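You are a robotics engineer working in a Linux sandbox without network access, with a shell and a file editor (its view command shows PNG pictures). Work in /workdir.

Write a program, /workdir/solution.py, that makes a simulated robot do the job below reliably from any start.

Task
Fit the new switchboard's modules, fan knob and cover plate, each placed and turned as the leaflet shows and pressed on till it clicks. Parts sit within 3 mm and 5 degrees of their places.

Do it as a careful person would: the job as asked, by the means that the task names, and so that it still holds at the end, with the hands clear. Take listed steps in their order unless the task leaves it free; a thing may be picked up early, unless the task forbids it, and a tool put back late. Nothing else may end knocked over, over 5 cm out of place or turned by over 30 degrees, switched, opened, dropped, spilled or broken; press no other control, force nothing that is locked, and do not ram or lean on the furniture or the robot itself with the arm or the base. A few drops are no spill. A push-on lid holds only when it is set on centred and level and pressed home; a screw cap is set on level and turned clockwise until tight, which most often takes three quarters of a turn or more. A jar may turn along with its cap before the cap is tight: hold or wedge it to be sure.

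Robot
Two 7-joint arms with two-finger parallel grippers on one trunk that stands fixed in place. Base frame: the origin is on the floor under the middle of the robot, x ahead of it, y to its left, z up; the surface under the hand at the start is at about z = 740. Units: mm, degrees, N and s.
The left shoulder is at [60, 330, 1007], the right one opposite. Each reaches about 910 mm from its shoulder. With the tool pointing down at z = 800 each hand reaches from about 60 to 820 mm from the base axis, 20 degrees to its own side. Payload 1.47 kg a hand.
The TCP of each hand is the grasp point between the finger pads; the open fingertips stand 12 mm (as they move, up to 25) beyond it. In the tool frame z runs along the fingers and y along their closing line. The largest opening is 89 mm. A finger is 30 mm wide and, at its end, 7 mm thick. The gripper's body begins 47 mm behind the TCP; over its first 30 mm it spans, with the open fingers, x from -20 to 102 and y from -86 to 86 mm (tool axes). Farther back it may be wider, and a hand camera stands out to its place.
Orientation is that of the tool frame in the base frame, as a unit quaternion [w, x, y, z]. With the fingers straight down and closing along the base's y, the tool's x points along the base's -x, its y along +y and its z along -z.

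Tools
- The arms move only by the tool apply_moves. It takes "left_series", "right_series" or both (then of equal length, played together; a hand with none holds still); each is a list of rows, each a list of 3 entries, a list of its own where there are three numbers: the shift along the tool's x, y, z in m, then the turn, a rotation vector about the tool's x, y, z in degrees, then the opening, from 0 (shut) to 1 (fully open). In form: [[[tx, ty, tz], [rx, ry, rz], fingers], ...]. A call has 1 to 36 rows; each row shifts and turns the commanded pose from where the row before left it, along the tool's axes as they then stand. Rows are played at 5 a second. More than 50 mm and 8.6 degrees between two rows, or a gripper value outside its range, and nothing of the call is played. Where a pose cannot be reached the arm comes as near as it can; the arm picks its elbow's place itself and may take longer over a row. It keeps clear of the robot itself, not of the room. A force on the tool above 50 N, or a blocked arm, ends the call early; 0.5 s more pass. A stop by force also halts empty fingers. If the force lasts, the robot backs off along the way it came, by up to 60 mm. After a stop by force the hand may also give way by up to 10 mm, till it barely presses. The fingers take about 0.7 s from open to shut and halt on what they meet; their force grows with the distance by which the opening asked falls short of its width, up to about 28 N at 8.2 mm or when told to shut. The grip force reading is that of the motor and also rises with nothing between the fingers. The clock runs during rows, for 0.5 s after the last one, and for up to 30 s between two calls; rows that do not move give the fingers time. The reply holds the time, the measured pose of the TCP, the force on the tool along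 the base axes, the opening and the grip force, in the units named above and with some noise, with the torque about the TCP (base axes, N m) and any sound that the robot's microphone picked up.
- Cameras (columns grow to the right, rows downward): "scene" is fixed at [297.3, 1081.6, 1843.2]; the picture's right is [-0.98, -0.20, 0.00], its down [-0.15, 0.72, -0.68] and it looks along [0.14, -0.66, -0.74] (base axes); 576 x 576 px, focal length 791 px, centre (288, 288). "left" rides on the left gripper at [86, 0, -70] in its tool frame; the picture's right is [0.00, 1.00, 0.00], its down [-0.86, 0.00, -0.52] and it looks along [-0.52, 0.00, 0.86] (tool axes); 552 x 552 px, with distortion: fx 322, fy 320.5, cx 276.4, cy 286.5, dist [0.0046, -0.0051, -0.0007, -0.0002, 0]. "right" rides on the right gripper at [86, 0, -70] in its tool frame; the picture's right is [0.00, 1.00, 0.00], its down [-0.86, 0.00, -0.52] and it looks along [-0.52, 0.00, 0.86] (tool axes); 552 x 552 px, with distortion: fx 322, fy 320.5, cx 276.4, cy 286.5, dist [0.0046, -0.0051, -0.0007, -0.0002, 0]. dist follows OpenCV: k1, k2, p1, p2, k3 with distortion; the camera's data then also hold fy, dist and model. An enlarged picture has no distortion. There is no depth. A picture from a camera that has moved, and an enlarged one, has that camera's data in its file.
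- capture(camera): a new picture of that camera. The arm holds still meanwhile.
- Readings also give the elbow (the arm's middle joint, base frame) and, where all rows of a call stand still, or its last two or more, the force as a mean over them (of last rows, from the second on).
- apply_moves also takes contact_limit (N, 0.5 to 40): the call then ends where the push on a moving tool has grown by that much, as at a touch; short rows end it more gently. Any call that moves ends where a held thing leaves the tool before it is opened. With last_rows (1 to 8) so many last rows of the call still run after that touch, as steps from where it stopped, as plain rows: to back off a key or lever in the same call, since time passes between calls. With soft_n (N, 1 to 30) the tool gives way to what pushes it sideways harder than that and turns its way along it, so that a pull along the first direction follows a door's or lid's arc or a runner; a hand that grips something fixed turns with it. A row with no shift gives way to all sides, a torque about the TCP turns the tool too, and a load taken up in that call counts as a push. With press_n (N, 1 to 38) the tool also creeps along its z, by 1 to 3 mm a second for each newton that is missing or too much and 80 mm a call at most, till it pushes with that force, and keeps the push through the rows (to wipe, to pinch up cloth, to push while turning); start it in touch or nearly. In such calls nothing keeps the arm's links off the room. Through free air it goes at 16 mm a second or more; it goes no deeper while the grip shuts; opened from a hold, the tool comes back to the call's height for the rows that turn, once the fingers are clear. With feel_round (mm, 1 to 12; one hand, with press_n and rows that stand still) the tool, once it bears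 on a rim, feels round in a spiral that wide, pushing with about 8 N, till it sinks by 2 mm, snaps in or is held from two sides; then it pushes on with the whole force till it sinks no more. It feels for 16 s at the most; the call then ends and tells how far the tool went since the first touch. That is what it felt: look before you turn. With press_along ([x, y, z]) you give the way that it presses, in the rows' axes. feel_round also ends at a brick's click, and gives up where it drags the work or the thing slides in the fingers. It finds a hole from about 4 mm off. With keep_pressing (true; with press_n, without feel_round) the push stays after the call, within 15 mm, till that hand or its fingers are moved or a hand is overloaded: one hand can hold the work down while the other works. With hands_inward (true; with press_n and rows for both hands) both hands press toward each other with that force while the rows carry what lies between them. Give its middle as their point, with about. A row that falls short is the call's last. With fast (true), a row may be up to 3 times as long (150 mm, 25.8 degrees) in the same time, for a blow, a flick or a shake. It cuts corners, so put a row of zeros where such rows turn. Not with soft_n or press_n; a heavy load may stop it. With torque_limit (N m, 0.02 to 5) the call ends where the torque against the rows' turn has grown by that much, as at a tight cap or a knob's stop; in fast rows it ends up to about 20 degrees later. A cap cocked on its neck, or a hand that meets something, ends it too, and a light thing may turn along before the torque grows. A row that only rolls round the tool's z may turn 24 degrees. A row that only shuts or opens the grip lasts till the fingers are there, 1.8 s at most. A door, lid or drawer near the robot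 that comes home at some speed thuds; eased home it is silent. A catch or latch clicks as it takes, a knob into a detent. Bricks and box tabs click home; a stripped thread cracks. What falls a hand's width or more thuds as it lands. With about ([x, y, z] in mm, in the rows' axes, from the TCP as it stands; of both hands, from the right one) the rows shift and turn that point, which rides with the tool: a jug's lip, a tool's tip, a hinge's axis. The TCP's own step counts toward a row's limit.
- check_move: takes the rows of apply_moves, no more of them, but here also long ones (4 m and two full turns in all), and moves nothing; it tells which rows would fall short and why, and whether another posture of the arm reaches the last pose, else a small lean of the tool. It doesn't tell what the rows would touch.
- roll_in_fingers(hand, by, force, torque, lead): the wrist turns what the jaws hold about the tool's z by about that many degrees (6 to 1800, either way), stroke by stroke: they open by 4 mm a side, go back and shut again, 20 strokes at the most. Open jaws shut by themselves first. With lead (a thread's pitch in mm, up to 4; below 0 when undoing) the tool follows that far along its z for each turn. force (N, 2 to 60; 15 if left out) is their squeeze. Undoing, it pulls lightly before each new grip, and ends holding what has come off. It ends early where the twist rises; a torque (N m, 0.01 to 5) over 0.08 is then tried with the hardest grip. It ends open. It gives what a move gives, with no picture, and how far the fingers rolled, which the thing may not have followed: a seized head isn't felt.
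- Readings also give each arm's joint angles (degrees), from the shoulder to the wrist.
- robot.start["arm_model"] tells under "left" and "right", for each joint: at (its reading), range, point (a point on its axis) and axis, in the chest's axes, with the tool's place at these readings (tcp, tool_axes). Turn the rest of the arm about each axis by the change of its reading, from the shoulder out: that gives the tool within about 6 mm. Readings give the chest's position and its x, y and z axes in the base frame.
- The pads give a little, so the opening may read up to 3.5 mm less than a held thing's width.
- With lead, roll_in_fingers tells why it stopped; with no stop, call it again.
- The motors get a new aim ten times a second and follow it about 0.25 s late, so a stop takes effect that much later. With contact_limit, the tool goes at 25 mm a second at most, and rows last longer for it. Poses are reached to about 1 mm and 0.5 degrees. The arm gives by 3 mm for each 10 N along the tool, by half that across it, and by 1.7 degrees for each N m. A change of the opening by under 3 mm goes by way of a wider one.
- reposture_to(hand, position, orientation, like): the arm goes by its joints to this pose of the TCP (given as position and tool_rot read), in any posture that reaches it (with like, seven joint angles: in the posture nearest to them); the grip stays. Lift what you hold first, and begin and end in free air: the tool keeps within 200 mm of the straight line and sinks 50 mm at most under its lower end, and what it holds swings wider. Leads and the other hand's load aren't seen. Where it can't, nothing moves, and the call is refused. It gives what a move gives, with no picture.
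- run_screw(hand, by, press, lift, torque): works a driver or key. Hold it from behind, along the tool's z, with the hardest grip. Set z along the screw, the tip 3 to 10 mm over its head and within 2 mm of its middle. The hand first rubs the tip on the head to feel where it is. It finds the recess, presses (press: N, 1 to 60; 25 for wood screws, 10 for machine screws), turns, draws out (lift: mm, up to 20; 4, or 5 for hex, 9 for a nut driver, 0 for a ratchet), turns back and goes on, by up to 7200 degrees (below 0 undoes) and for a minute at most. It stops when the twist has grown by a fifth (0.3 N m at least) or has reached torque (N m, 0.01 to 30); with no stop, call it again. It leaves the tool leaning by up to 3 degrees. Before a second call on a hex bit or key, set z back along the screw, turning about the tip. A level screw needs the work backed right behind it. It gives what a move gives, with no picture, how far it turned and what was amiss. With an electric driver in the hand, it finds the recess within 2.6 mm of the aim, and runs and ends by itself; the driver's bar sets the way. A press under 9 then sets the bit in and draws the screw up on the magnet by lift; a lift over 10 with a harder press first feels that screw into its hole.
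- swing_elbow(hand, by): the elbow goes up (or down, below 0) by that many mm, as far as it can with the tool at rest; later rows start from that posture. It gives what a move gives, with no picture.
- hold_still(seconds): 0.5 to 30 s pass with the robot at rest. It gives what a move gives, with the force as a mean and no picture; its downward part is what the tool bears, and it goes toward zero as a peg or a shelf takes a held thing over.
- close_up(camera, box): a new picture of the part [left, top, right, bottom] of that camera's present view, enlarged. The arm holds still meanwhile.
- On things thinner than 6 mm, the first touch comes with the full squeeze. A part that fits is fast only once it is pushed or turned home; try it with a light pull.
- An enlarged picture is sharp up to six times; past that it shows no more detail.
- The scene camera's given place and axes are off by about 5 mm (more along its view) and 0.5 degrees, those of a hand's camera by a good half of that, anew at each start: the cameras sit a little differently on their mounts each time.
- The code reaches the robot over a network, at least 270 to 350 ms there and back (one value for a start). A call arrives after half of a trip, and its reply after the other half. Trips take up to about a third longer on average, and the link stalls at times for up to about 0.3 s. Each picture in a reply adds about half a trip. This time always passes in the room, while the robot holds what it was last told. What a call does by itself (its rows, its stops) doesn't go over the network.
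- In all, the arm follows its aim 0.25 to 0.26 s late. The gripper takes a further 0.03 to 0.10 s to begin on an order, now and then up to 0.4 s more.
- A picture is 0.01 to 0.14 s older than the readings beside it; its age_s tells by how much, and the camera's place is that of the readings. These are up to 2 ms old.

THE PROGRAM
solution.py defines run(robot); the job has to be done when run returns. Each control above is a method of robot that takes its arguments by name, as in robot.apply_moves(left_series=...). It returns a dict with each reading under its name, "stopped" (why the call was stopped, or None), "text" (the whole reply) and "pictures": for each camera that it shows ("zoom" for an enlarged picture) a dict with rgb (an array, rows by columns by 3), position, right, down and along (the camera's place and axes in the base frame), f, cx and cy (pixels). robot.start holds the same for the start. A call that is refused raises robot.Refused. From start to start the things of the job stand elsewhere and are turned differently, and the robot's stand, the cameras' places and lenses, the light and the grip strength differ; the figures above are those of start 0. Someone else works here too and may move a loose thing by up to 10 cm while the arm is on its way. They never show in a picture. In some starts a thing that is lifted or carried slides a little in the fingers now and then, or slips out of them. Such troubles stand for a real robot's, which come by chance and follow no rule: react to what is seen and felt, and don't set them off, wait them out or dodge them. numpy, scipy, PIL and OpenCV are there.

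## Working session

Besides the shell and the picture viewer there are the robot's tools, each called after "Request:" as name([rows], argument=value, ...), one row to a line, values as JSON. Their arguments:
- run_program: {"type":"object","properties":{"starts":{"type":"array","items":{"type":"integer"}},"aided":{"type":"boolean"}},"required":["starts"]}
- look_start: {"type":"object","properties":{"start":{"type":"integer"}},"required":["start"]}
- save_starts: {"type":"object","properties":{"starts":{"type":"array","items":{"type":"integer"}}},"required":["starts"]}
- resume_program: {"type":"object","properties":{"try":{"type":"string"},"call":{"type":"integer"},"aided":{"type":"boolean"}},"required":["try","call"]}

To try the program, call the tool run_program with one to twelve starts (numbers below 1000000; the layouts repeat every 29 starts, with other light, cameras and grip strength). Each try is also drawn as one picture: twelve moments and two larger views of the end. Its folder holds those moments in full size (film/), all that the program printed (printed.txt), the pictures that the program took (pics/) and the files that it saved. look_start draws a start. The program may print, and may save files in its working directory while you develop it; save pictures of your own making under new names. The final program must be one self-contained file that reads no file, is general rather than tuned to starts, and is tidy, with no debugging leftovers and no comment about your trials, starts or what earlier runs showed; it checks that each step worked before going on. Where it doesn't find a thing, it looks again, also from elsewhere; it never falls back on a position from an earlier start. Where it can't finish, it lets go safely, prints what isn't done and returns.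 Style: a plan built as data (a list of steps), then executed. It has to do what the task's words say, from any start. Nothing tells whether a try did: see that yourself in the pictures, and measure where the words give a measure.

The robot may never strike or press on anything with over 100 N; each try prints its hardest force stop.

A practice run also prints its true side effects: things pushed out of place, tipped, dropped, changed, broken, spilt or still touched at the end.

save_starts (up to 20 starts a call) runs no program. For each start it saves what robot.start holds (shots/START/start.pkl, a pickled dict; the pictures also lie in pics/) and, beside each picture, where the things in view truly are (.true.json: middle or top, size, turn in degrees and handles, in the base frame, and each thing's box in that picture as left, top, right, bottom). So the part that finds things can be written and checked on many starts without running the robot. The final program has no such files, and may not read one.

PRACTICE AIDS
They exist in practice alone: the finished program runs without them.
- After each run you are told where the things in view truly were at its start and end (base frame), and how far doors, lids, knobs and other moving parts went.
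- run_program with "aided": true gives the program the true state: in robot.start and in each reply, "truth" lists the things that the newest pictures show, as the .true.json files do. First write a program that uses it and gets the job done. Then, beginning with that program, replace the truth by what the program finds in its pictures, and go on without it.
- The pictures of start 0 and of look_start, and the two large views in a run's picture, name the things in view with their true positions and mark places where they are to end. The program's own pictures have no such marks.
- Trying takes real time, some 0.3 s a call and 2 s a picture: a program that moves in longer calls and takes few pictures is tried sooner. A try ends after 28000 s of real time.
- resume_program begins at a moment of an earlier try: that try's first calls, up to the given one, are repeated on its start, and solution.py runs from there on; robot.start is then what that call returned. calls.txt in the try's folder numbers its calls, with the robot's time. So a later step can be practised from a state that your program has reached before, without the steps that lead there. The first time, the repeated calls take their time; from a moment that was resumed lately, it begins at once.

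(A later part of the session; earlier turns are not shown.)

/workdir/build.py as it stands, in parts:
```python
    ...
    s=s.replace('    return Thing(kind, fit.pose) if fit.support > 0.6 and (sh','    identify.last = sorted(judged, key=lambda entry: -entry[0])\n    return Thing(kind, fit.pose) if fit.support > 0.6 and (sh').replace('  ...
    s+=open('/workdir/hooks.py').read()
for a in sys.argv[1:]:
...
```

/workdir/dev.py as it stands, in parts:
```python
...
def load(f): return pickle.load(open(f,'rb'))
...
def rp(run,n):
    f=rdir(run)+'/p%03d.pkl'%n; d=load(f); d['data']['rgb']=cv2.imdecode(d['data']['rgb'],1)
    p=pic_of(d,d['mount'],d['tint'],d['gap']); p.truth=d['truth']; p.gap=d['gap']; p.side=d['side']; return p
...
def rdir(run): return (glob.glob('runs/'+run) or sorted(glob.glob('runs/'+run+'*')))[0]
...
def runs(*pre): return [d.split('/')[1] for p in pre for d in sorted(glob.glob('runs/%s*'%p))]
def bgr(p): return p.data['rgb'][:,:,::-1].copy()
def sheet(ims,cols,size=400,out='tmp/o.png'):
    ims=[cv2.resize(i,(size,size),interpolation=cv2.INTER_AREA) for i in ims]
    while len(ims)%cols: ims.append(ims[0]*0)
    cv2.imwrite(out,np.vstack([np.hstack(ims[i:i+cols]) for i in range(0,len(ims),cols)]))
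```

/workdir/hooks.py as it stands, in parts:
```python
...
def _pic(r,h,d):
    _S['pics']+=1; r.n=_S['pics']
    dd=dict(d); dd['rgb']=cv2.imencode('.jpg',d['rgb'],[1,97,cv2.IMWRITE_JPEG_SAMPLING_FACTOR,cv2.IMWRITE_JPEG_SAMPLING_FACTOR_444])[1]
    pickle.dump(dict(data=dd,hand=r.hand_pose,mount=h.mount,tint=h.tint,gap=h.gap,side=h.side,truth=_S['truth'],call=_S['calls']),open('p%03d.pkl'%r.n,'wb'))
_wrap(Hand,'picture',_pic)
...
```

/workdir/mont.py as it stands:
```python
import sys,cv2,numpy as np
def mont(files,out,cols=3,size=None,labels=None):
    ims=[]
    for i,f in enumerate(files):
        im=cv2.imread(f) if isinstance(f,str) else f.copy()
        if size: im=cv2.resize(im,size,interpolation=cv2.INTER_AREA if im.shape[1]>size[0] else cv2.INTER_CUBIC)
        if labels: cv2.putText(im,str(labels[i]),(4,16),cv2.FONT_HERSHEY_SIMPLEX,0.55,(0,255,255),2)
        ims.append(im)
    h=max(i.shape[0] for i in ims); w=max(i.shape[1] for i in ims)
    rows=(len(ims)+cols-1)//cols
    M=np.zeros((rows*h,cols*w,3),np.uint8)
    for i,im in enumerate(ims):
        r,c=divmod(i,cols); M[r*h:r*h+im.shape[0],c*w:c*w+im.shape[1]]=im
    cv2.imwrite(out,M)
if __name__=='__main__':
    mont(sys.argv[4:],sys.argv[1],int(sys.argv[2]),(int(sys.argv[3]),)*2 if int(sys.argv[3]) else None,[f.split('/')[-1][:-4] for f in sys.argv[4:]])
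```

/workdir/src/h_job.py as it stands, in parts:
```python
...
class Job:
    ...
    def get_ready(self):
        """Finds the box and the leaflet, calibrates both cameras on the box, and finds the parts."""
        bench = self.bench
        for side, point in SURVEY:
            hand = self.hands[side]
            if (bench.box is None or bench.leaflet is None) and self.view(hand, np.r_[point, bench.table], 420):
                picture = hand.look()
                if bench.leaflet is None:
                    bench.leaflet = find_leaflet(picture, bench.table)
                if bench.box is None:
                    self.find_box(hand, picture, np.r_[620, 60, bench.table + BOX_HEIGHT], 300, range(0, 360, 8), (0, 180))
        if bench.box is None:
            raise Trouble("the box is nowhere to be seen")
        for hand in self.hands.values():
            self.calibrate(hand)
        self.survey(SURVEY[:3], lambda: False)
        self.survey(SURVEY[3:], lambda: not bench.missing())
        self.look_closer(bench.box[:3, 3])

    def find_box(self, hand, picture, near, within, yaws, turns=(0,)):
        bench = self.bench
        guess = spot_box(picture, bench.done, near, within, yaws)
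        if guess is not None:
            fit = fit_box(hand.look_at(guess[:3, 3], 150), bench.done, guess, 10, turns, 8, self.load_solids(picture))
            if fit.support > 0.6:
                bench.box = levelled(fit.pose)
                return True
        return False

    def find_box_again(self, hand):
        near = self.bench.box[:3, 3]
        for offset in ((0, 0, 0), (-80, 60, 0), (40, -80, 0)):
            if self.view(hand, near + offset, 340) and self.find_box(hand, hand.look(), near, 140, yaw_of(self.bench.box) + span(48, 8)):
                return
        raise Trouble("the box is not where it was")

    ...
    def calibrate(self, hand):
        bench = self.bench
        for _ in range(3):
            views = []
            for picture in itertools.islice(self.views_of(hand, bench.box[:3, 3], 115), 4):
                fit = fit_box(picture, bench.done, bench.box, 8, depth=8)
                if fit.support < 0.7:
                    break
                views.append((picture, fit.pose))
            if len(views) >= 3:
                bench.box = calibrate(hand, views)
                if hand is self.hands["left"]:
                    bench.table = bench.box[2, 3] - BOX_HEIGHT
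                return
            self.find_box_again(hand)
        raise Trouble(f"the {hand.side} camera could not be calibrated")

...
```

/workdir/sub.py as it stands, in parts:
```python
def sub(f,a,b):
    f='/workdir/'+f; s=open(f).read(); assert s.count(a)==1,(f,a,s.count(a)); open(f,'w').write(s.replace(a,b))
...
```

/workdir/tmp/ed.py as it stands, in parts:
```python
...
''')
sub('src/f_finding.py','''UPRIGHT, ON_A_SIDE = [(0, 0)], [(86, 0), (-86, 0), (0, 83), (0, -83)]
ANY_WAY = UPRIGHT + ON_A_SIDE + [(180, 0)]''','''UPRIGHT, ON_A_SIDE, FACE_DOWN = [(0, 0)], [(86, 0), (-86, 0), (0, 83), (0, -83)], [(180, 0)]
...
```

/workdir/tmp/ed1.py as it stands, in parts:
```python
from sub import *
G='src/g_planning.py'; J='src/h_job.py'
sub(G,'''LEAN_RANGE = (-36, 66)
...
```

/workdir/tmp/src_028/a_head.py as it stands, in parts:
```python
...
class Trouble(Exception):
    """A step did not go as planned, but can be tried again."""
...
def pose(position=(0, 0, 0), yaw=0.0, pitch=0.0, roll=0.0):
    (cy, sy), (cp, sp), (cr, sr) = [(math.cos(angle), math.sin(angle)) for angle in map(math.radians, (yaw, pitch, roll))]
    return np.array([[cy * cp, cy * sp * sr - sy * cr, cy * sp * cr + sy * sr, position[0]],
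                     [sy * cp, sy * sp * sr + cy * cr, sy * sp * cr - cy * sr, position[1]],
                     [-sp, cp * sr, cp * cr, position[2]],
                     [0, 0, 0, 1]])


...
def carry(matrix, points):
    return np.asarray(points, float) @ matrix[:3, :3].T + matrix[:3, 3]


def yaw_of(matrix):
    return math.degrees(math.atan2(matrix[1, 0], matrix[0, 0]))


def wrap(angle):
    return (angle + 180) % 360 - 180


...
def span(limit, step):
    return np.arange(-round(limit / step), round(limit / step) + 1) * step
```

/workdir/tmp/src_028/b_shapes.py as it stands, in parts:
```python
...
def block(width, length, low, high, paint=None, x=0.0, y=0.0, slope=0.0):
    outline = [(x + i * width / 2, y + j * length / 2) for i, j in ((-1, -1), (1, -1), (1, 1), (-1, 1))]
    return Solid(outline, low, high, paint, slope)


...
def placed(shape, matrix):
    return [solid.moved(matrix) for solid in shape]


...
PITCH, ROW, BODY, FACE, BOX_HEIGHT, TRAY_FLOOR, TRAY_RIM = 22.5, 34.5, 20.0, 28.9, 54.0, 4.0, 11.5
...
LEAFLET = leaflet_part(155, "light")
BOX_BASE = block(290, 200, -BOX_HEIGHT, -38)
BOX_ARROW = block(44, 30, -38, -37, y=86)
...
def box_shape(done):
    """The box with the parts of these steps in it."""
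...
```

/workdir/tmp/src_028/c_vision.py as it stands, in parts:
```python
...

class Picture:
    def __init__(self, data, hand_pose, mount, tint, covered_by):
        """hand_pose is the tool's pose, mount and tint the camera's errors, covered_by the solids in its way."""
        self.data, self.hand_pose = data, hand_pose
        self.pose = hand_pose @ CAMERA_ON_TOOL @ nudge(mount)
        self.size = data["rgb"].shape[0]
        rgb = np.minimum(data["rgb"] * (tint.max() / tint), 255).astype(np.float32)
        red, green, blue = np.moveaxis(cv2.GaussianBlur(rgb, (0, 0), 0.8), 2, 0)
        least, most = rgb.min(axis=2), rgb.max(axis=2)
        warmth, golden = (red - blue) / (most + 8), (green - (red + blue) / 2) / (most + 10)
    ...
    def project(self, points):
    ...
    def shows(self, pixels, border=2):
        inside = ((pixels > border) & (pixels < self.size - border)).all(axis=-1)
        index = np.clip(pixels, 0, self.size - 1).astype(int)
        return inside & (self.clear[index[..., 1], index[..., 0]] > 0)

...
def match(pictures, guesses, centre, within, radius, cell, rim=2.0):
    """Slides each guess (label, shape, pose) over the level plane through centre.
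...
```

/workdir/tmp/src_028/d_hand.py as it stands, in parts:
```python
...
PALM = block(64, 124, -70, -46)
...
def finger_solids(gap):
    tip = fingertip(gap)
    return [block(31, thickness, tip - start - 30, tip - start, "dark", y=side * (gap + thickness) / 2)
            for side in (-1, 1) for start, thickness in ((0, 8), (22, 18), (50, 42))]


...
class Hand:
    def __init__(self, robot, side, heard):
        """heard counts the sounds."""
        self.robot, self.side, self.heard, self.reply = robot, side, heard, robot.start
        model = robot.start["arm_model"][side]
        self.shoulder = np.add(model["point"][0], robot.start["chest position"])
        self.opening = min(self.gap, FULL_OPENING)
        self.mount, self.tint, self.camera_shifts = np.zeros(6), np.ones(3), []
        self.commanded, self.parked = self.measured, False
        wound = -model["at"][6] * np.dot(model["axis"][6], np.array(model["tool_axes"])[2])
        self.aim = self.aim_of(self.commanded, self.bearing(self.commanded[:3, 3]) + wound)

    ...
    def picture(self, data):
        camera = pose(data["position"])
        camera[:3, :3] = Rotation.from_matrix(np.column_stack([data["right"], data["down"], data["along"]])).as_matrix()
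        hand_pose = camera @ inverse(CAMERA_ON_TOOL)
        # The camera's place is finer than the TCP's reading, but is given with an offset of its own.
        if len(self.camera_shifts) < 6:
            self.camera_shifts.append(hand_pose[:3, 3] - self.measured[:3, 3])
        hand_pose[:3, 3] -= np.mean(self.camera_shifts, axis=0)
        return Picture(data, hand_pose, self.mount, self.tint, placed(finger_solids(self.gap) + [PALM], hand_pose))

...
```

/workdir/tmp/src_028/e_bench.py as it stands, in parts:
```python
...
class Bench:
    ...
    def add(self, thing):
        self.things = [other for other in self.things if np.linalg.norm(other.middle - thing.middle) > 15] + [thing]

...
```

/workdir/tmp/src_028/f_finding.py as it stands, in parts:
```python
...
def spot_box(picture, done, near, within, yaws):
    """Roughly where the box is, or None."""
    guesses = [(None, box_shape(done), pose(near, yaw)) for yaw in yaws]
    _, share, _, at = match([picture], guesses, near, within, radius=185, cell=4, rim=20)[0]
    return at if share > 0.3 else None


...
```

```bash
cd /workdir && for r in runs/02[1-9]_*; do n=$(grep -n " cal right" $r/printed.txt | head -1 | cut -d: -f1); [ -n "$n" ] && head -$n $r/printed.txt | grep " box p" | tail -8 | grep -o "sup[0-9.]*"; done | sort | uniq -c | head -14 | tr '\n' ' '
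cat > tmp/ed2.py <<'E'
from sub import *
C='src/c_vision.py'; D='src/d_hand.py'; F='src/f_finding.py'; J='src/h_job.py'; B='src/b_shapes.py'
sub(C,'''class Picture:
''','''def white_in(rgb):
    """A rough white balance: the colour of the lightest pixels that are nearly grey."""
    pixels = rgb.reshape(-1, 3)
    greys = pixels[(np.ptp(pixels, axis=1) <= 0.25 * pixels.max(axis=1)) & (pixels.max(axis=1) < 250)]
    return np.median(greys[greys.min(axis=1) >= np.percentile(greys.min(axis=1), 70)], axis=0) + 1


class Picture:
''')
sub(D,"np.zeros(6), np.ones(3), []","np.zeros(6), None, []")
sub(D,'''        return Picture(data, hand_pose, self.mount, self.tint, placed(''','''        tint = white_in(data["rgb"]) if self.tint is None else self.tint
        return Picture(data, hand_pose, self.mount, tint, placed(''')
sub(B,"BOX_BASE = block(290, 200, -BOX_HEIGHT, -38)",'BOX_BASE = block(290, 200, -BOX_HEIGHT, -38, "wood")')
sub(F,"guesses = [(None, box_shape(done), pose(near, yaw)) for yaw in yaws]","guesses = [(None, [BOX_BASE] + box_shape(done), pose(near, yaw)) for yaw in yaws]")
sub(F,"radius=185, cell=4, rim=20)","radius=200, cell=4, rim=0)")
sub(J,'''                    self.find_box(hand, picture, np.r_[620, 60, bench.table + BOX_HEIGHT], 300, range(0, 360, 8), (0, 180))
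        if bench.box is None:
            raise Trouble("the box is nowhere to be seen")
''','''                    self.find_box(hand, picture, np.r_[620, 60, bench.table + BOX_HEIGHT], 300, range(0, 180, 8))
        if bench.box is None:
            raise Trouble("the box is nowhere to be seen")
        self.find_box_again(self.hands["left"])   # only a view of the whole box tells which side is its TOP
''')
sub(J,"def find_box(self, hand, picture, near, within, yaws, turns=(0,)):","def find_box(self, hand, picture, near, within, yaws):")
sub(J,"guess, 10, turns, 8,","guess, 10, (0, 180), 8,")
sub(J,"if fit.support < 0.7:","if fit.support < 0.8:")
sub('hooks.py',"tint=h.tint,gap","tint=np.ones(3) if h.tint is None else h.tint,gap")
E
./py tmp/ed2.py; cat > tmp/b1.py <<'E'
from dev import *
import re,os
out=[]
for R in runs('021','023','024','025','026','027','028','029')[int(sys.argv[1])::2]:
    T=[t for n in range(1,30) for t in (load(rdir(R)+'/p%03d.pkl'%n)['truth'] or []) if 'grid' in t['name']][0]
    true=pose(np.add(T['centre'],(0,0,27)),T['yaw']); k=0
    for n in range(1,30):
        p=rp(R,n)
        if 'dist' not in p.data: continue
        k+=1
        if k>4: break
        p=Picture(p.data,p.hand_pose,np.zeros(6),white_in(p.data['rgb']),placed(finger_solids(p.gap)+[PALM],p.hand_pose))
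        near=np.r_[620,60,794.]; g=[(None,[BOX_BASE]+box_shape([]),pose(near,y)) for y in range(0,180,8)]
        sc,sh,_,at=match([p],g,near,300,radius=200,cell=4,rim=0)[0]; e=np.linalg.norm(at[:2,3]-T['centre'][:2]); dy=abs(wrap(2*(yaw_of(at)-T['yaw'])))/2
        vis=p.shows(p.project(carry(true,[(x,y,0) for x in span(110,10) for y in span(70,10)]))).mean()
        if vis>0.9:
            out.append((e,dy,sh))
            if e>8 or dy>6 or sh<0.55: print(R,n,'err %.0f yaw %.0f share %.2f vis %.2f'%(e,dy,sh,vis),flush=True)
o=np.array(out); print(len(o),'share',np.percentile(o[:,2],[0,10,50,100]),'err',np.percentile(o[:,0],[50,90,100]),'yaw',np.percentile(o[:,1],[50,90,100]))
E
(OMP_NUM_THREADS=1 ./py tmp/b1.py 0 > tmp/b1_old.txt 2>&1 &) ; OMP_NUM_THREADS=1 ./py tmp/b1.py 1 > tmp/b1_new.txt 2>&1; sleep 8; tail -20 tmp/b1_old.txt; echo; tail -20 tmp/b1_new.txt
```

```text
      1 sup0.68       1 sup0.70       2 sup0.72       2 sup0.73       1 sup0.75       1 sup0.76       1 sup0.78       1 sup0.85       2 sup0.88       2 sup0.89       3 sup0.90       5 sup0.91       4 sup0.92       2 sup0.93 023_start67 11 err 9 yaw 1 share 0.84 vis 1.00
66 share [0.7  0.77 0.82 0.89] err [3.8  6.71 9.22] yaw [2. 4. 4.]

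66 share [0.77 0.79 0.83 0.89] err [3.61 5.66 6.08] yaw [2. 4. 4.]
```

```bash
cd /workdir && ev(){ ./lg $1 ${2:-0} ${3:-99999} ${4:-135} | grep -E "Trying|Stopped|Error|DROP|examine| plan |in mouth|STEP" ; }; ev 029_start292 | tail -48; echo; ev 029_start294 | tail -22 | head -12
```

```text
 58 102.8 STEP 0 rocker
 61 128.2 plan rocker [697.9 -140.6 743.8] y-18.9 t0.0 left w44 pick [696. -140. 785. -19. 24.] place [717. 113. 814. -89. 24.] seat d8
 80 167.0 STEP 1 rocker
 83 172.7 plan rocker [771.5 -259.5 743.1] y-155.5 t0.0 right w44 pick [767. -261. 785. 24. 45.] place [721. 92. 816. 92. 45.] seat d8 
102 215.2 STEP 2 rocker
103 215.2 plan rocker [629.1 -429. 739.5] y-175.7 t0.0 right w44 pick [625. -429. 782. 4. 45.] place [721. 69. 815. 92. 45.] seat d8 [4
122 255.4 STEP 3 rocker
123 255.4 plan rocker [566. -196.8 744.1] y33.3 t0.0 right w44 pick [566. -197. 785. 33. -0.] place [464. -4. 780. 0. -0.] RELAY d8 [26
138 285.1 plan rocker [464. -4. 739.7] y0.0 t0.0 left w44 pick [463. -4. 780. -0. 12.] place [722. 52. 814. -88. 12.] seat d8 [-22. -37
Trying again: the rocker does not go into its place.
190 362.5 plan rocker [464.2 -4.1 740.2] y-0.1 t0.0 left w44 pick [464. -4. 781. -0. 0.] place [721. 74. 814. -88. -0.] seat d8 [-19. -
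199 383.8 DROP rocker from [642. 50. 856.] ([722.0, 74.0, 790.0], -88.0, 0) on box
221 425.8 examine [50, 51, 52] rocker [571.4 -37.7 759.8] y-122.7 t81.9 rocker w194 sh0.51 sup0.72 | err [-0.9 -0.1 0.1] y0.3 tilt83
Trying again: the rocker slipped from the fingers.
225 443.7 plan rocker [571.4 -37.7 759.8] y-122.7 t81.9 left w31 pick [558. -29. 783. -123. -0.] place [520. 52. 782. -0. -0.] RELAY d5
233 466.9 DROP rocker from [542. 5. 825.] ([538.0, -1.0, 762.0], -76.0, 83) 
249 495.2 examine [56, 57, 58] rocker [552.6 1.8 759. ] y-76.4 t82.0 rocker w394 sh0.60 sup0.98 | err [-0.8 -0.9 -0.8] y-0.4 tilt83
Trying again: the rocker slipped from the fingers.
253 514.0 plan rocker [552.6 1.8 759. ] y-76.4 t82.0 left w21 pick [524. -5. 784. -166. -24.] place [520. 100. 772. -90. 58.] RELAY d4 
265 542.7 plan rocker [520. 80. 739.7] y0.0 t0.0 left w44 pick [520. 80. 780. -0. -0.] place [721. 74. 816. -88. -0.] seat d8 [9. 27. -
Trying again: the rocker does not go into its place.
316 620.7 plan rocker [519.1 80.7 740. ] y-0.2 t0.0 left w44 pick [518. 81. 781. -0. 12.] place [721. 75. 815. -88. 12.] seat d8 [-7. -
Trying again: the rocker does not go into its place.
366 696.7 plan rocker [519. 81.1 740.2] y0.1 t0.0 left w44 pick [517. 81. 781. 0. 24.] place [721. 76. 815. -88. 24.] seat d8 [-6. -39.
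Trying again: the rocker does not go into its place.
416 771.4 plan rocker [519.2 82.1 740.3] y-0.1 t0.0 left w44 pick [518. 82. 781. -180. -12.] place [721. 75. 814. 92. -12.] seat d8 [-3
Trying again: the rocker does not go into its place.
468 860.3 plan rocker [519.8 82.5 740. ] y0.1 t0.0 left w44 pick [517. 82. 782. 0. 35.] place [721. 77. 816. -88. 35.] seat d8 [-5. -39
Trying again: the rocker does not go into its place.
518 934.8 plan rocker [519.7 82.3 740.4] y-0.0 t0.0 left w44 pick [515. 82. 783. -0. 45.] place [721. 79. 816. -88. 45.] seat d8 [7. -4
Trying again: the rocker cannot be brought to its place.
534 961.9 plan rocker [519.4 82.5 740.5] y-0.3 t0.0 right w21 pick [519. 83. 783. 90. 0.] place [464. 136. 782. 90. 0.] RELAY d8 [-7. -
549 994.7 plan rocker [464. 136. 739.7] y0.0 t0.0 left w44 pick [464. 136. 780. -0. -0.] place [721. 74. 814. -88. -0.] seat d8 [10. -4
Trying again: the rocker does not go into its place.
599 1068.0 plan rocker [463.6 136.4 740.2] y-0.2 t0.0 left w44 pick [463. 136. 781. -0. 12.] place [721. 75. 815. -88. 12.] seat d8 [6.
Trying again: the rocker does not go into its place.
649 1140.1 plan rocker [463.4 136.2 740.1] y0.0 t0.0 left w44 pick [462. 136. 781. 0. 24.] place [721. 76. 815. -88. 24.] seat d8 [5. -
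Trying again: the rocker does not go into its place.
699 1213.7 plan rocker [463.5 135.8 740.1] y0.5 t0.0 left w44 pick [460. 136. 782. 1. 35.] place [721. 77. 816. -88. 35.] seat d8 [-2. 
Trying again: the rocker does not go into its place.
749 1289.8 plan rocker [463.8 135.5 740.2] y0.7 t0.0 left w44 pick [459. 135. 783. 1. 45.] place [721. 79. 816. -88. 45.] seat d8 [15. 
Trying again: the rocker cannot be brought to its place.
765 1317.2 plan rocker [464.2 135.5 740.3] y0.5 t0.0 right w21 pick [464. 136. 782. 90. 0.] place [520. 80. 782. 90. 0.] RELAY d8 [-8. 
774 1339.7 DROP rocker from [520. 80. 823.] ([498.0, 61.0, 756.0], 5.0, 0) 
Trying again: the rocker slipped from the fingers.
Stopped: the rocker could not be fitted.

289 616.4 STEP 5 socket
290 616.4 plan socket [682. -468.3 738.5] y-75.4 t0.0 right w44 pick [682. -468. 779. -75. -0.] place [520. -116. 780. 60. 0.] RELAY d8
299 642.7 DROP socket from [568. -222. 822.] ([595.0, -267.0, 763.0], 3.0, 14) 
Trying again: the socket slipped from the fingers.
308 655.1 plan socket [597.5 -267.7 745.2] y2.5 t0.0 right w44 pick [597. -268. 786. 3. 0.] place [520. -116. 780. 60. 0.] RELAY d8 [-7
317 670.0 plan socket [597.5 -267.2 746.1] y2.5 t0.0 right w44 pick [597. -267. 787. -87. 0.] place [520. -116. 780. -30. -0.] RELAY d8
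326 693.2 plan socket [597.8 -267.5 746.1] y2.5 t0.0 right w44 pick [598. -267. 787. 92. 0.] place [520. -116. 780. -60. 0.] RELAY d8 [
335 714.2 plan knob [539.2 -298. 740.2] y17.6 t0.0 right w26 pick [539. -298. 768. 63. 0.] place [632. -200. 772. 45. -0.] RELAY d8 [6.
348 747.9 plan socket [597.9 -267.5 746.1] y2.5 t0.0 right w44 pick [598. -267. 787. 3. 0.] place [520. -116. 780. 60. 0.] RELAY d8 [17
357 765.5 plan socket [597.4 -267.2 746.2] y2.5 t0.0 right w44 pick [597. -267. 787. 2. 0.] place [520. -116. 780. 60. 0.] RELAY d8 [21
366 788.4 plan socket [597.9 -267.5 746.1] y2.5 t0.0 right w44 pick [598. -267. 787. 3. -0.] place [520. -116. 780. 60. 0.] RELAY d8 [2
375 810.4 plan socket [597.4 -267.3 746.2] y2.5 t0.0 right w44 pick [597. -267. 787. 3. -0.] place [520. -116. 780. 60. 0.] RELAY d8 [2
```

```bash
cd /workdir && ./lg 029_start292 138 224 150 | head -75; ./lg 029_start294 299 318 150
```

```text
138 285.1 plan rocker [464. -4. 739.7] y0.0 t0.0 left w44 pick [463. -4. 780. -0. 12.] place [722. 52. 814. -88. 12.] seat d8 [-22. -37. -4. 145. 5. 5
141 289.9 identify p33 [464. -4. 740.] rocker [464.2 -4.1 740.2] y-0.1 t0.0 rocker w439 sh0.82 sup0.94 | err [0.2 -0.1 0.2] y-0.1 tilt0
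142 296.0 move l ok to [463.3 -4.1 780.9 -0.1 12. ] off [-0.3 0.9 0.1 0.1 0.2] F [0.1 -0.6 0.3] gap 59.2 
143 298.5 grip 0 gap 44.8 
147 304.2 box p34 [687.3 61.8 793.7] y-87.8 t0.1 sup0.57 | err [0.3 -22.2 -0.3] y0.2 tilt0
151 308.5 box p36 [686.3 84.1 794.2] y-87.9 t0.1 sup0.93 | err [-0.7 0. 0.2] y0.1 tilt0
151 308.5 inhand | err [-0.5 0.7 -0.3] y0.8 tilt8
154 314.9 box p37 [686.4 84.1 793.8] y-87.9 t0.2 sup0.94 | err [-0.5 0.2 -0.2] y0.1 tilt0
154 314.9 inhand | err [0.1 0.1 0.4] y0.1 tilt0
155 317.9 move l stop to [721.3 73.5 841.9 -87.9 12. ] off [0.6 0.6 5. 0. 0.3] F [0.1 -0.7 -0.1] gap 44.8 
159 321.1 box p38 [686.4 84.1 794.1] y-87.9 t0.1 sup0.94 | err [-0.6 0.1 0.1] y0.1 tilt0
159 321.1 inhand | err [-0.5 0.9 0.5] y0.2 tilt1
160 323.8 move l stop to [721.2 75.8 842.3 -87.9 12. ] off [0.2 -0. 4.8 0.1 -0.2] F [-0.5 0.5 0. ] gap 44.8 
164 326.4 box p39 [686.3 84.1 794. ] y-87.9 t0.1 sup0.94 | err [-0.6 0.1 -0. ] y0.1 tilt0
164 326.4 inhand | err [-0.6 0.5 0.5] y0.8 tilt0
165 329.2 move l stop to [722.4 74.7 842.2 -87.9 12. ] off [1. 0.1 5. 0.2 0. ] F [0.2 0.2 1.1] gap 44.8 
169 331.7 box p40 [686.4 84.3 794. ] y-87.9 t0.2 sup0.94 | err [-0.5 0.4 -0. ] y0.1 tilt0
169 331.7 inhand | err [0.6 0.6 1.1] y0.8 tilt0
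170 334.4 move l stop to [720.1 74.8 842.2 -87.9 12. ] off [0.5 0.2 5. 0. 0.2] F [0.2 0.1 1.5] gap 44.8 
174 337.0 box p41 [686.4 84.1 794. ] y-87.9 t0.1 sup0.94 | err [-0.5 0.1 -0. ] y0.1 tilt0
174 337.0 inhand | err [0. 0.3 -0.1] y0.1 tilt0
175 339.9 move l stop to [721.4 72.3 842.2 -87.9 12. ] off [0.5 0.4 4.7 0. 0. ] F [1. -0.4 0. ] gap 44.8 
179 342.6 box p42 [686.4 84.1 794. ] y-87.9 t0.1 sup0.94 | err [-0.5 0.1 -0. ] y0.1 tilt0
179 342.6 inhand | err [0.5 0.2 0.4] y0.1 tilt0
180 345.5 move l stop to [721.2 77.1 842.2 -87.9 12. ] off [0. 0. 5. 0. 0.] F [1.4 0.3 0.4] gap 44.8 
Trying again: the rocker does not go into its place.
184 353.0 move l ok to [463.3 -4.1 797.4 -0.1 12. ] off [-0.1 -0.2 -0.4 -0.2 0.2] F [-0.3 0.8 -0.1] gap 44.8 
185 355.8 move l stop to [463.3 -4.1 779.4 -0.1 12. ] off [0.1 0.8 1.9 0.2 0.2] F [0. 0.5 0.3] gap 44.8 
186 357.1 grip 51 gap 50.3 
190 362.5 plan rocker [464.2 -4.1 740.2] y-0.1 t0.0 left w44 pick [464. -4. 781. -0. 0.] place [721. 74. 814. -88. -0.] seat d8 [-19. -37. -6. 145. 3.
193 368.0 identify p43 [464. -4. 740.] rocker [464.4 -3.4 740.1] y-0.2 t0.0 rocker w445 sh0.74 sup0.92 | err [-0.6 0.6 0.1] y-0.2 tilt0
194 375.2 move l ok to [464.4 -3.4 780.6 -0.2 -0. ] off [-0.2 1.1 -0.2 0.1 -0.2] F [0.9 -0.8 -0.1] gap 59.7 
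195 377.1 grip 0 gap 44.9 
199 383.8 DROP rocker from [642. 50. 856.] ([722.0, 74.0, 790.0], -88.0, 0) on box
199 383.8 move l stop to [721.3 74.2 856.6 -87.9 -0. ] off [-79.4 -24. -0.9 26.9 -0.2] F [0.2 0.3 -0.4] gap 0.0 [[-0.2, 47.5, 39.2, 76.0, -30.7, 67.1,
200 386.2 LOOK FOR rocker [641.9 50.2 880.7]
203 389.7 box p45 [686.5 84.4 795.2] y-87.9 t0.1 sup0.93 | err [-0.6 0.3 1.2] y0.1 tilt0
207 392.3 identify p47 [554. -36. 740.] None [547.7 -40.6 739.9] y79.7 t0.0 knob w-62 sh0.64 sup0.25 | err [67.7 70.4 0.4] y172.7 tilt0
208 392.3 identify p48 [533. -48. 740.] power [525.8 -52.9 739.9] y73.0 t0.0 power w388 sh0.35 sup0.84 | err [-0.2 0.1 -0.1] y-0.0 tilt0
209 392.3 identify p49 [569. -30. 740.] None [547.5 -40.6 740.1] y70.8 t0.0 knob w-90 sh0.63 sup0.22 | err [67.5 70.4 0.6] y163.8 tilt0
211 407.0 wound left [-36. -38. 8. 145. 14. 60. -35.]
212 408.6 unwound left [-7. -39. -15. 145. -5. 58. -18.]
221 425.8 examine [50, 51, 52] rocker [571.4 -37.7 759.8] y-122.7 t81.9 rocker w194 sh0.51 sup0.72 | err [-0.9 -0.1 0.1] y0.3 tilt83
Trying again: the rocker slipped from the fingers.
223 441.5 wound right [46. -66. -48. 141. -47. 80. 18.]
224 443.7 unwound right [-7. -39. -16. 145. -5. 59. -19.]
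299 642.7 DROP socket from [568. -222. 822.] ([595.0, -267.0, 763.0], 3.0, 14) 
299 642.7 move r stop to [520.1 -115.8 823.5 60. 0. ] off [48.3 -106.7 -1.9 -40.4 0.2] F [0.2 0.8 -0.2] gap 0.0 [[45.1, 24.6, -35.3, 115.7, 19.7, 45.3
300 644.3 LOOK FOR socket [568.4 -222.5 846.6]
304 646.5 identify p58 [598. -270. 744.] socket [597.5 -267.7 745.2] y2.5 t0.0 socket w314 sh0.89 sup0.66 | err [2.5 -0.7 -2.8] y-0.5 tilt14
Trying again: the socket slipped from the fingers.
306 653.4 wound right [26. -51. -40. 144. -31. 67. 3.]
307 655.1 unwound right [-7. -39. -16. 145. -5. 59. -19.]
308 655.1 plan socket [597.5 -267.7 745.2] y2.5 t0.0 right w44 pick [597. -268. 786. 3. 0.] place [520. -116. 780. 60. 0.] RELAY d8 [-7. -39. -16. 145
311 662.6 identify p59 [597. -268. 744.] None [594. -267.9 744.5] y3.1 t0.0 socket w287 sh0.82 sup0.54 | err [-1. -0.9 -3.5] y0.1 tilt14
312 667.2 LOOK FOR socket [597.5 -267.7 770.2]
316 670.0 identify p61 [597. -268. 744.] socket [597.5 -267.2 746.1] y2.5 t0.0 socket w383 sh0.91 sup0.74 | err [2.5 -0.2 -1.9] y-0.5 tilt14
317 670.0 plan socket [597.5 -267.2 746.1] y2.5 t0.0 right w44 pick [597. -267. 787. -87. 0.] place [520. -116. 780. -30. -0.] RELAY d8 [7. -12. -1. 1
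```

```bash
cd /workdir && ./lg 029_start292 60 137 150 | grep -E "box p|STEP|move l stop|move r stop|SOUND" | cut -c1-140; grep -H " box p" runs/02[1-9]*/printed.txt | awk '{s=0;for(i=1;i<=NF;i++) if($i ~ /^sup/) s=substr($i,4); if (s>0.3 && s<0.83) print}' | sed -e 's/runs.//' -e 's/.printed.txt:/ /' -e 's/  */ /g' | grep -v start287 | awk '{print $1,$2,$5,$(NF-8),$(NF-7),$(NF-6),$(NF-5),$(NF-4),$(NF-3),$(NF-2)}' | head -70
```

```text
 70 147.9 box p27 [687.2 61.5 793.6] y-87.8 t0.1 sup0.61 | err [0.3 -22.5 -0.4] y0.2 tilt0
 78 163.1 move l stop to [719.6 119. 820.5 -87.8 0. ] off [-0.3 -0.8 13.9 0.1 0.1] F [0.2 0.2 -0.1] gap 0.0 
 79 165.7 SOUND heard: snap
 79 165.7 move l stop to [719.6 119. 815.5 -87.8 0. ] off [0.5 -0.6 14.7 0.1 0.1] F [-0.5 0.4 1.5] gap 0.0 heard: snap 
 80 167.0 STEP 1 rocker
 92 193.8 box p29 [686.9 61.3 792.8] y-88.1 t0.1 sup0.61 | err [-0.1 -22.7 -1.2] y-0.1 tilt0
100 211.1 move r stop to [722.2 97.4 823.4 31.9 25. ] off [0.6 0.6 16.1 -0.1 -0. ] F [-0.7 -0.2 0.5] gap 0.1 
101 213.7 SOUND heard: snap
101 213.7 move r stop to [722.2 97.4 818.4 31.9 25. ] off [0.3 -0.4 15.6 -0.1 0.3] F [-0.8 -0.2 1.1] gap 0.1 heard: snap 
102 215.2 STEP 2 rocker
112 235.3 box p31 [687.1 61. 793. ] y-88.1 t0.1 sup0.61 | err [0.1 -23. -1. ] y-0.1 tilt0
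120 251.0 move r stop to [722.8 75.1 823.6 46.9 25. ] off [1.1 0.4 15.2 -0. -0.1] F [-0.5 0.5 1.6] gap 0.3 
121 254.2 SOUND heard: snap
121 254.2 move r stop to [722.8 75.1 818.6 46.9 25. ] off [0.8 -0.1 15.5 -0. 0.1] F [-0.3 -0.5 2.3] gap 0.3 heard: snap 
122 255.4 STEP 3 rocker
133 277.4 move r stop to [462.9 -4. 778.8 0. -0. ] off [-0. -0.4 1.8 -0.1 0.2] F [-0.6 -0.5 1.1] gap 44.2 
021_start31 269 p54 sup0.79 | err [ 0.1 -1.3 -0.6]
021_start62 130 p39 sup0.54 | err [-8.1 -0.9 -0. ]
021_start62 225 p62 t0.1 sup0.56 | err [-13.3 -1.8 0.3]
021_start62 297 p82 t0.1 sup0.50 | err [-8. -1.5 0.4]
021_start62 369 p102 t0.1 sup0.50 | err [-10.7 -2.1 0.5]
021_start62 441 p122 t0.1 sup0.50 | err [-8.4 -2.2 0.6]
023_start83 32 p10 t0.1 sup0.68 | err [-0.6 -1.4 2.7]
024_start204 77 p32 t0.5 sup0.71 | err [-1.3 -2.1 -0.4]
024_start204 329 p54 t0.1 sup0.76 | err [-0.5 1.3 0.5]
024_start204 349 p56 t0.2 sup0.72 | err [-0.4 1.8 0.4]
024_start205 398 p60 t0.0 sup0.32 | err [0.4 0.4 0.1]
024_start208 180 p41 sup0.82 | err [-0.1 -0. -0. ]
024_start208 188 p42 t0.2 sup0.82 | err [-0.2 0.1 -0.1]
024_start208 318 p56 sup0.77 | err [ 0.1 1.3 -0.2]
024_start208 325 p57 t0.1 sup0.78 | err [0.1 0.8 0.1]
024_start208 345 p59 t0.3 sup0.73 | err [-0.1 1.8 -0.6]
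025_start1 95 p32 t0.7 sup0.74 | err [-0.7 -2. -0.8]
026_start1 77 p31 t0.6 sup0.77 | err [-1. -1.3 -0.9]
026_start1 156 p38 t0.0 sup0.74 | err [-0.7 1.3 -0.5]
026_start5 133 p41 sup0.82 | err [-0.2 0.2 -0. ]
026_start5 175 p45 sup0.74 | err [ 0.1 1.6 -0.3]
027_start232 196 p41 | err [ 0. -1.1 -0. ]
027_start235 221 p45 | err [ 0.3 -1.3 -1. ]
027_start235 244 p47 t0.3 sup0.82 | err [0. 0.6 0.1]
027_start238 338 p54 t0.3 sup0.79 | err [-0.3 0.2 0.4]
027_start238 362 p57 t0.4 sup0.82 | err [-0.2 0.2 0.3]
027_start239 276 p58 sup0.71 | err [ 0.6 -1. 0.1]
027_start242 303 p56 sup0.76 | err [0.5 1.5 0. ]
027_start242 348 p60 t0.1 sup0.77 | err [-0.1 1.2 -0.3]
027_start244 229 p48 t0.3 sup0.78 | err [-0.2 -1.7 -0.3]
027_start244 339 p61 t0.1 sup0.82 | err [-0.8 1.3 -0.6]
027_start248 357 p60 t0.0 sup0.77 | err [-0.2 -0. 2.2]
027_start248 418 p69 t0.2 sup0.78 | err [-0.8 -0.3 -0.1]
027_start249 42 p16 t0.3 sup0.67 | err [-2.2 2.1 -1.7]
028_start254 332 p68 t0.6 sup0.80 | err [-0.2 -1.7 -1.5]
028_start257 516 p90 sup0.76 | err [-0.4 -0.1 -0. ]
028_start260 306 p60 t0.0 sup0.75 | err [-0.1 -0.9 -0.9]
028_start260 326 p62 sup0.77 | err [-0.2 -1.2 -1. ]
029_start284 388 p73 t0.0 sup0.80 | err [-0. -0.3 0.2]
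029_start288 102 p36 t0.2 sup0.80 | err [-1.1 -0. 0.4]
029_start288 122 p38 t0.2 sup0.78 | err [-0.8 -0.4 0.4]
029_start288 127 p39 t0.1 sup0.80 | err [-0.9 -0.2 0.3]
029_start289 563 p106 t0.1 sup0.80 | err [-0.2 -0.9 -0.7]
029_start289 583 p108 sup0.82 | err [ 0.5 -0.7 -0.7]
029_start291 78 p32 t0.5 sup0.74 | err [-0.5 -1.3 -0.5]
029_start291 759 p191 t0.0 sup0.78 | err [-0.4 0.9 0.3]
029_start291 779 p193 t0.0 sup0.76 | err [-0.1 0.8 -0.1]
029_start292 70 p27 sup0.61 | err [ 0.3 -22.5 -0.4]
029_start292 92 p29 sup0.61 | err [ -0.1 -22.7 -1.2]
029_start292 112 p31 | err [ 0.1 -23. -1. ]
029_start292 147 p34 sup0.57 | err [ 0.3 -22.2 -0.3]
029_start293 304 p60 t0.4 sup0.81 | err [-0.7 0.5 -0.2]
```

```bash
cd /workdir && ev(){ ./lg $1 ${2:-0} ${3:-99999} ${4:-135} | grep -E "Trying|Stopped|Error|DROP|examine| plan |in mouth|STEP" ; }; ev 029_start283 | tail -9; echo; ev 029_start286 | grep -B3 -A1 DROP | tail -8; echo; ev 029_start288 | tail -42 | head -14;  ev 029_start288 | tail -6; grep -A14 Traceback runs/029_start288/printed.txt | grep -E "line [0-9]+, in" | head -20
```

```text
544 1133.0 examine [105, 106, 107] None [641.2 180.6 753.1] y-126.0 t85.6 knob w-126 sh-1.03 sup0.23 | err [1.9 201.5 -53.3] y-37.0 til
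553 1158.4 examine [108, 109, 110] None [529.9 379.5 757.4] y-7.3 t81.0 knob w25 sh0.07 sup0.74 | err [-106. 399.1 -48.4] y81.7 tilt87
562 1181.6 in mouth [111, 112, 113] None None
562 1181.6 examine [111, 112, 113] None [610.8 -27.2 808.4] y4.1 t85.5 knob w-23 sh0.75 sup0.30 | err [-16.7 0.2 2. ] y93.1 tilt87
606 1274.5 examine [124, 125, 126] None [640.7 180.3 752.9] y-125.8 t85.3 knob w-124 sh-1.03 sup0.23 | err [1.4 201.2 -53.5] y-36.8 til
615 1298.0 examine [127, 128, 129] None [512.8 368.2 757.2] y-13.2 t82.6 knob w8 sh-0.03 sup0.52 | err [-120.5 402.4 -48.9] y75.8 tilt8
624 1318.6 in mouth [130, 131, 132] None None
624 1318.6 examine [130, 131, 132] None [610.5 -19.8 808.5] y-85.7 t82.8 knob w-27 sh0.74 sup0.26 | err [-17. 7.7 2.5] y3.3 tilt87
Stopped: no knob is to be seen.

122 303.5 DROP rocker from [623. -72. 845.] ([710.0, -43.0, 751.0], -51.0, 85) 
136 327.6 examine [42, 43, 44] rocker [700.2 -31.1 748.9] y-52.0 t82.9 rocker w296 sh0.48 sup0.85 | err [0.2 -0.5 -0.1] y-1.0 tilt85
--
188 469.9 plan rocker [464. -228. 739.8] y30.0 t0.0 left w44 pick [464. -228. 780. -150. 0.] place [694. 63. 814. 10. 0.] seat d8 [-7. 
207 511.8 STEP 2 rocker
211 524.2 plan rocker [700.2 -31.1 748.9] y-52.0 t82.9 right w44 pick [716. -50. 767. -51. 0.] place [688. -162. 771. 90. -3.] RELAY d8
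219 540.5 DROP rocker from [707. -87. 810.] ([737.0, -96.0, 756.0], 90.0, 180) 
234 567.1 examine [57, 58, 59] rocker [736.9 -95.8 772. ] y89.8 t179.6 rocker w213 sh0.48 sup0.77 | err [-0.1 0.1 0. ] y-0.2 tilt180

177 390.0 examine [48, 49, 50] None [555.2 91.8 795.5] y93.2 t8.9 rocker w5 sh0.38 sup0.39 | err [7. 3.7 11.3] y-177.8 tilt38
Trying again: the rocker slipped from the fingers.
181 428.7 plan rocker [596.5 -136.2 776.1] y114.7 t178.9 right w18 pick [583. -142. 789. 25. 62.] place [548. -314. 776. -91. -36.] REL
189 451.4 DROP rocker from [562. -246. 848.] ([565.0, -261.0, 755.0], 130.0, 85) 
203 475.6 examine [54, 55, 56] rocker [574.8 -273. 753.5] y140.9 t82.9 rocker w303 sh0.86 sup0.75 | err [-0.5 0. 0.4] y10.9 tilt85
215 508.6 in mouth [57, 58, 59] None None
215 508.6 examine [57, 58, 59] None [554.6 88.3 791.6] y90.7 t8.9 rocker w-28 sh0.43 sup0.35 | err [6.2 0.7 7.5] y179.7 tilt38
Trying again: the rocker slipped from the fingers.
219 548.0 plan rocker [574.8 -273. 753.5] y140.9 t82.9 right w44 pick [554. -249. 773. -49. 52.] place [492. -328. 778. -91. -31.] RELA
227 568.8 DROP rocker from [492. -328. 819.] ([499.0, -335.0, 755.0], 94.0, 85) 
243 600.9 examine [65, 66, 67] rocker [497.5 -319.4 752.4] y91.7 t83.6 rocker w366 sh0.62 sup0.87 | err [-0.6 -0.3 -0.8] y-2.3 tilt85
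252 629.2 examine [68, 69, 70] None [511. -116.7 760.9] y-37.9 t85.4 rocker w-49 sh-0.16 sup0.34 | err [-44.8 -216.3 -37.8] y51.1 tilt3
261 655.4 examine [71, 72, 73] None [626.7 -100.2 771.8] y-82.3 t175.8 rocker w-244 sh-0.63 sup0.21 | err [14.4 -190.3 -34.2] y6.7 tilt
273 689.0 in mouth [74, 75, 76] None None
564 1442.2 in mouth [163, 164, 165] None None
564 1442.2 examine [163, 164, 165] None [555.2 91.6 794.8] y91.9 t13.4 rocker w6 sh0.42 sup0.43 | err [7.1 1.5 10.3] y-179.1 tilt38
Trying again: the fingers missed the rocker.
616 1573.5 examine [184, 185, 186] None [531.4 -123.2 768.5] y-90.2 t179.5 rocker w-203 sh-0.69 sup0.28 | err [-81.5 -192.3 -37.5] y-1.
Trying again: row 1 steps farther than a row can; nothing moved.
Stopped: row 1 steps farther than a row can; nothing moved.
  File "solution.py", line 1787, in run
  File "solution.py", line 1712, in run
  File "solution.py", line 1701, in withdraw
  File "solution.py", line 1294, in stand_back
  File "solution.py", line 1281, in park
```

```bash
cd /workdir && ./lg 029_start288 600 630 200 | grep -v "^ *File\|^ *~\|^ " | tail -12; ./lg 029_start286 234 300 170 | grep -E "plan|DROP|Trying|move|grip" | head; ./lg 029_start288 150 177 150 | grep DROP;  cat > tmp/v28.py <<'E'
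from dev import *
ims=[bgr(rp('029_start283',n)) for n in (130,131,132)]+[bgr(rp('029_start288',n)) for n in (163,164,165)]
sheet(ims,3,420)
E
./py tmp/v28.py
```

```text
600 1534.1 identify p180 [595. 364. 740.] None [587.6 355.9 740. ] y-179.3 t0.0 knob w-76 sh-0.46 sup0.27 | err [-150.4 429.9 0.5] y109.7 tilt0
601 1534.1 identify p181 [402. 462. 744.] None [396.7 461.3 744.4] y-0.7 t0.0 knob w-212 sh-1.03 sup0.12 | err [-341.3 535.3 4.9] y-71.7 tilt0
607 1553.1 identify p183 [434. -260. 744.] None [414.6 -253.5 744.2] y-90.2 t0.0 charger w-58 sh0.17 sup0.35 | err [-10.4 -383.5 4.2] y-102.2 tilt0
616 1573.5 examine [184, 185, 186] None [531.4 -123.2 768.5] y-90.2 t179.5 rocker w-203 sh-0.69 sup0.28 | err [-81.5 -192.3 -37.5] y-1.2 tilt1
621 1597.6 move r stop to [611. -122.3 899.9 97.5 5. ] off [-32.4 5.8 -11.7 -24.1 7. ] F [0.4 -0.8 0.2] gap 88.8 ['stops so far: 1', 'stopped in row 24 (right hand): the arm was blocked; the commanded
Trying again: row 1 steps farther than a row can; nothing moved.
Stopped: row 1 steps farther than a row can; nothing moved.
Traceback (most recent call last):
Refused: row 1 steps farther than a row can; nothing moved
real 2728 s, cpu 650 s, 187 pictures
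Trying again: the rocker slipped from the fingers.
238 587.7 plan rocker [615.9 -91.1 739.5] y65.9 t0.0 left w44 pick [616. -91. 780. -114. 0.] place [672. 59. 814. 10. -0.] seat d8 [-7. -39. -16. 145. -5. 59. -18.]
244 608.6 plan rocker [736.9 -95.8 772. ] y89.8 t179.6 right w18 pick [722. -96. 785. -0. 62.] place [673. -146. 776. 120. -35.] RELAY d-6 [-7. -39. -16. 145. -5. 59. -19
247 616.8 move r ok to [722.4 -95.7 785.4 -0.2 62. ] off [0.8 -1.2 -1. 0.1 0.3] F [0.1 -0.4 0.8] gap 33.4 
248 618.0 grip 0 gap 18.8 
252 627.0 move r ok to [673.8 -147.1 791.4 119.6 -35.2] off [0.8 0.6 -1. -0.2 0.1] F [0. 0.8 -1.1] gap 18.8 
253 630.0 move r stop to [673.8 -147.1 773.4 119.6 -35.2] off [1.2 1.5 2.2 0.3 0.2] F [1.4 0.4 1.3] gap 18.8 
254 631.2 grip 24 gap 24.8 
295 760.0 plan rocker [681.2 -159. 763.2] y31.1 t82.7 right w21 pick [695. -182. 784. -59. -24.] place [449. -164. 770. -30. 59.] RELAY d8 [-7. -39. -16. 145. -5. 58. -18
298 767.7 move r ok to [695.4 -182.4 783.9 -58.9 -24. ] off [0.7 -0.4 1.6 0.2 0.2] F [0.1 0.6 0.3] gap 36.7 
```

View /workdir/tmp/o.png

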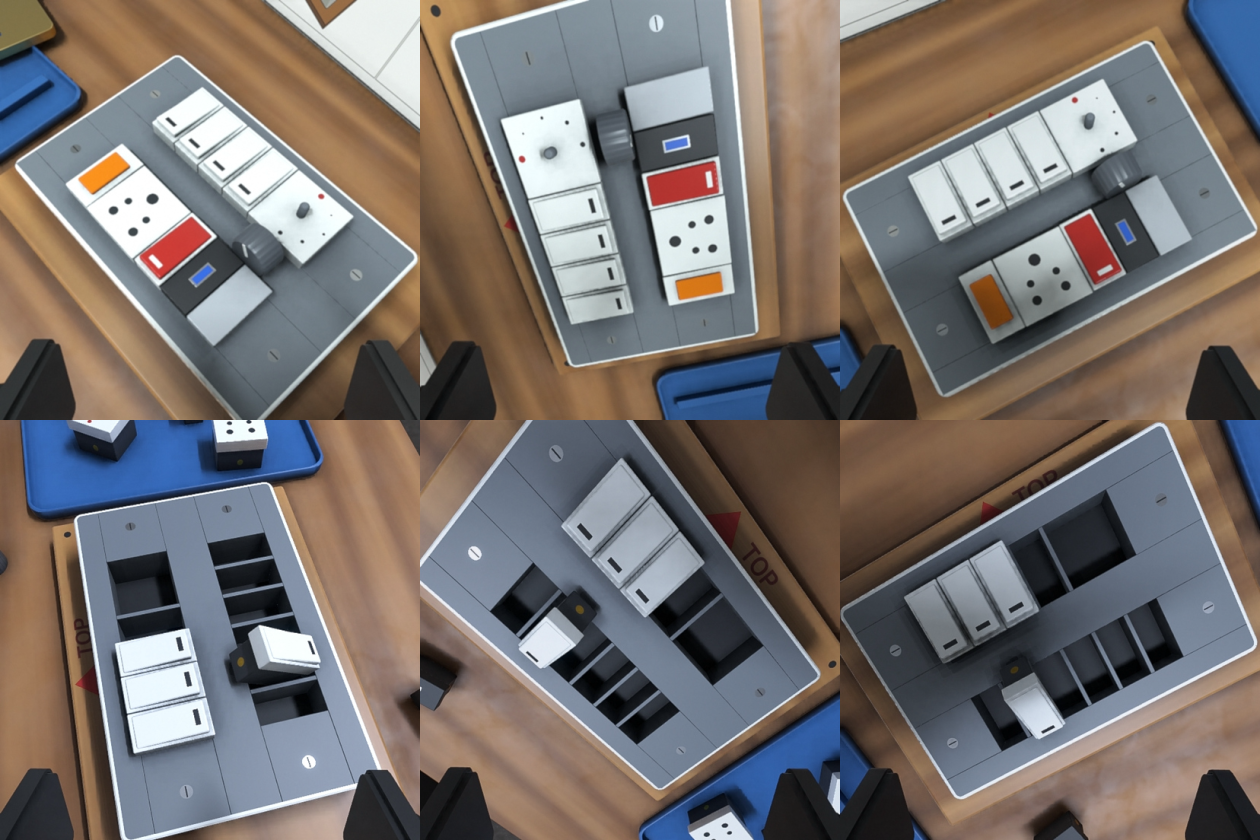

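```bash
cd /workdir && grep -E "^621 " runs/029_start288/printed.txt | cut -c1-900; grep -E "^(60[5-9]|61[0-9]|62[0-3]) " runs/029_start288/calls.txt | cut -c1-120 | head -20; grep -l "arm was blocked" runs/*/printed.txt; grep -E "DROP|Trying" runs/029_start286/printed.txt | tail -5 | cut -c1-150;  grep -E "DROP" runs/029_start288/printed.txt | cut -c1-150; grep -h DROP runs/02[89]*/printed.txt | sed 's/  */ /g' | python3 -c "
import sys,re,numpy as np
for l in sys.stdin:
    m=re.search(r'from \[(.*?)\] \(\[(.*?)\], (\S+), (\d+)',l)
    if m:
        a=np.array(m[1].split(),float); b=np.array(m[2].split(','),float); print('%d/%s%s'%(np.linalg.norm((a-b)[:2]),m[4],'B'*('on box' in l)),end=' ')
"
```

```text
621 1597.6    move r stop to [ 611.  -122.3  899.9   97.5    5. ] off [-32.4   5.8 -11.7 -24.1   7. ] F [ 0.4 -0.8  0.2] gap 88.8  ['stops so far: 1', 'stopped in row 24 (right hand): the arm was blocked; the commanded pose is now the measured one', [-21.3, 64.2, 86.4, 97.9, 91.8, -72.2, -176.5]]
605 1553.1 s apply_moves
606 1553.5 s capture
607 1554.2 s close_up
608 1557.6 s check_move
609 1561.6 s apply_moves
610 1561.9 s close_up
611 1562.6 s check_move
612 1569.0 s apply_moves
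613 1569.4 s close_up
614 1570.2 s check_move
615 1573.5 s apply_moves
616 1574.0 s close_up
617 1584.9 s check_move
618 1590.0 s apply_moves
619 1590.4 s close_up
620 1591.1 s check_move
621 1597.6 s apply_moves
622 1598.4 s check_move
623 1599.4 s check_move
runs/022_start44/printed.txt
runs/029_start288/printed.txt
Trying again: the rocker slipped from the fingers.
122  303.5 DROP rocker from [623. -72. 845.] ([710.0, -43.0, 751.0], -51.0, 85) 
Trying again: the rocker slipped from the fingers.
219  540.5 DROP rocker from [707. -87. 810.] ([737.0, -96.0, 756.0], 90.0, 180) 
Trying again: the rocker slipped from the fingers.
 73  164.2 DROP rocker from [590. 105. 857.] ([546.0, 87.0, 800.0], -89.0, 37) on box
148  325.5 DROP rocker from [621.  -4. 853.] ([613.0, 91.0, 790.0], -89.0, 0) on box
189  451.4 DROP rocker from [ 562. -246.  848.] ([565.0, -261.0, 755.0], 130.0, 85) 
227  568.8 DROP rocker from [ 492. -328.  819.] ([499.0, -335.0, 755.0], 94.0, 85) 
1/0 84/85 63/85 46/85 90/85 20/180 124/86 35/0 22/0 60/0B 22/0 25/0 118/85 56/83 22/0B 31/95B 83/180 22/1B 1/5B 2/0 98/84 50/83 21/85 35/85B 28/0 45/82 33/0B 93/85 38/87B 2/0B 82/77 41/0 29/0B 302/0 91/85 31/180 118/180 14/85 2/0 163/85 47/37B 95/0B 15/85 9/85 0/0 263/85 16/53B 1/27B 51/0 25/0 35/0 137/85 83/0B 7/83 29/0 90/81 32/85 52/14 
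```

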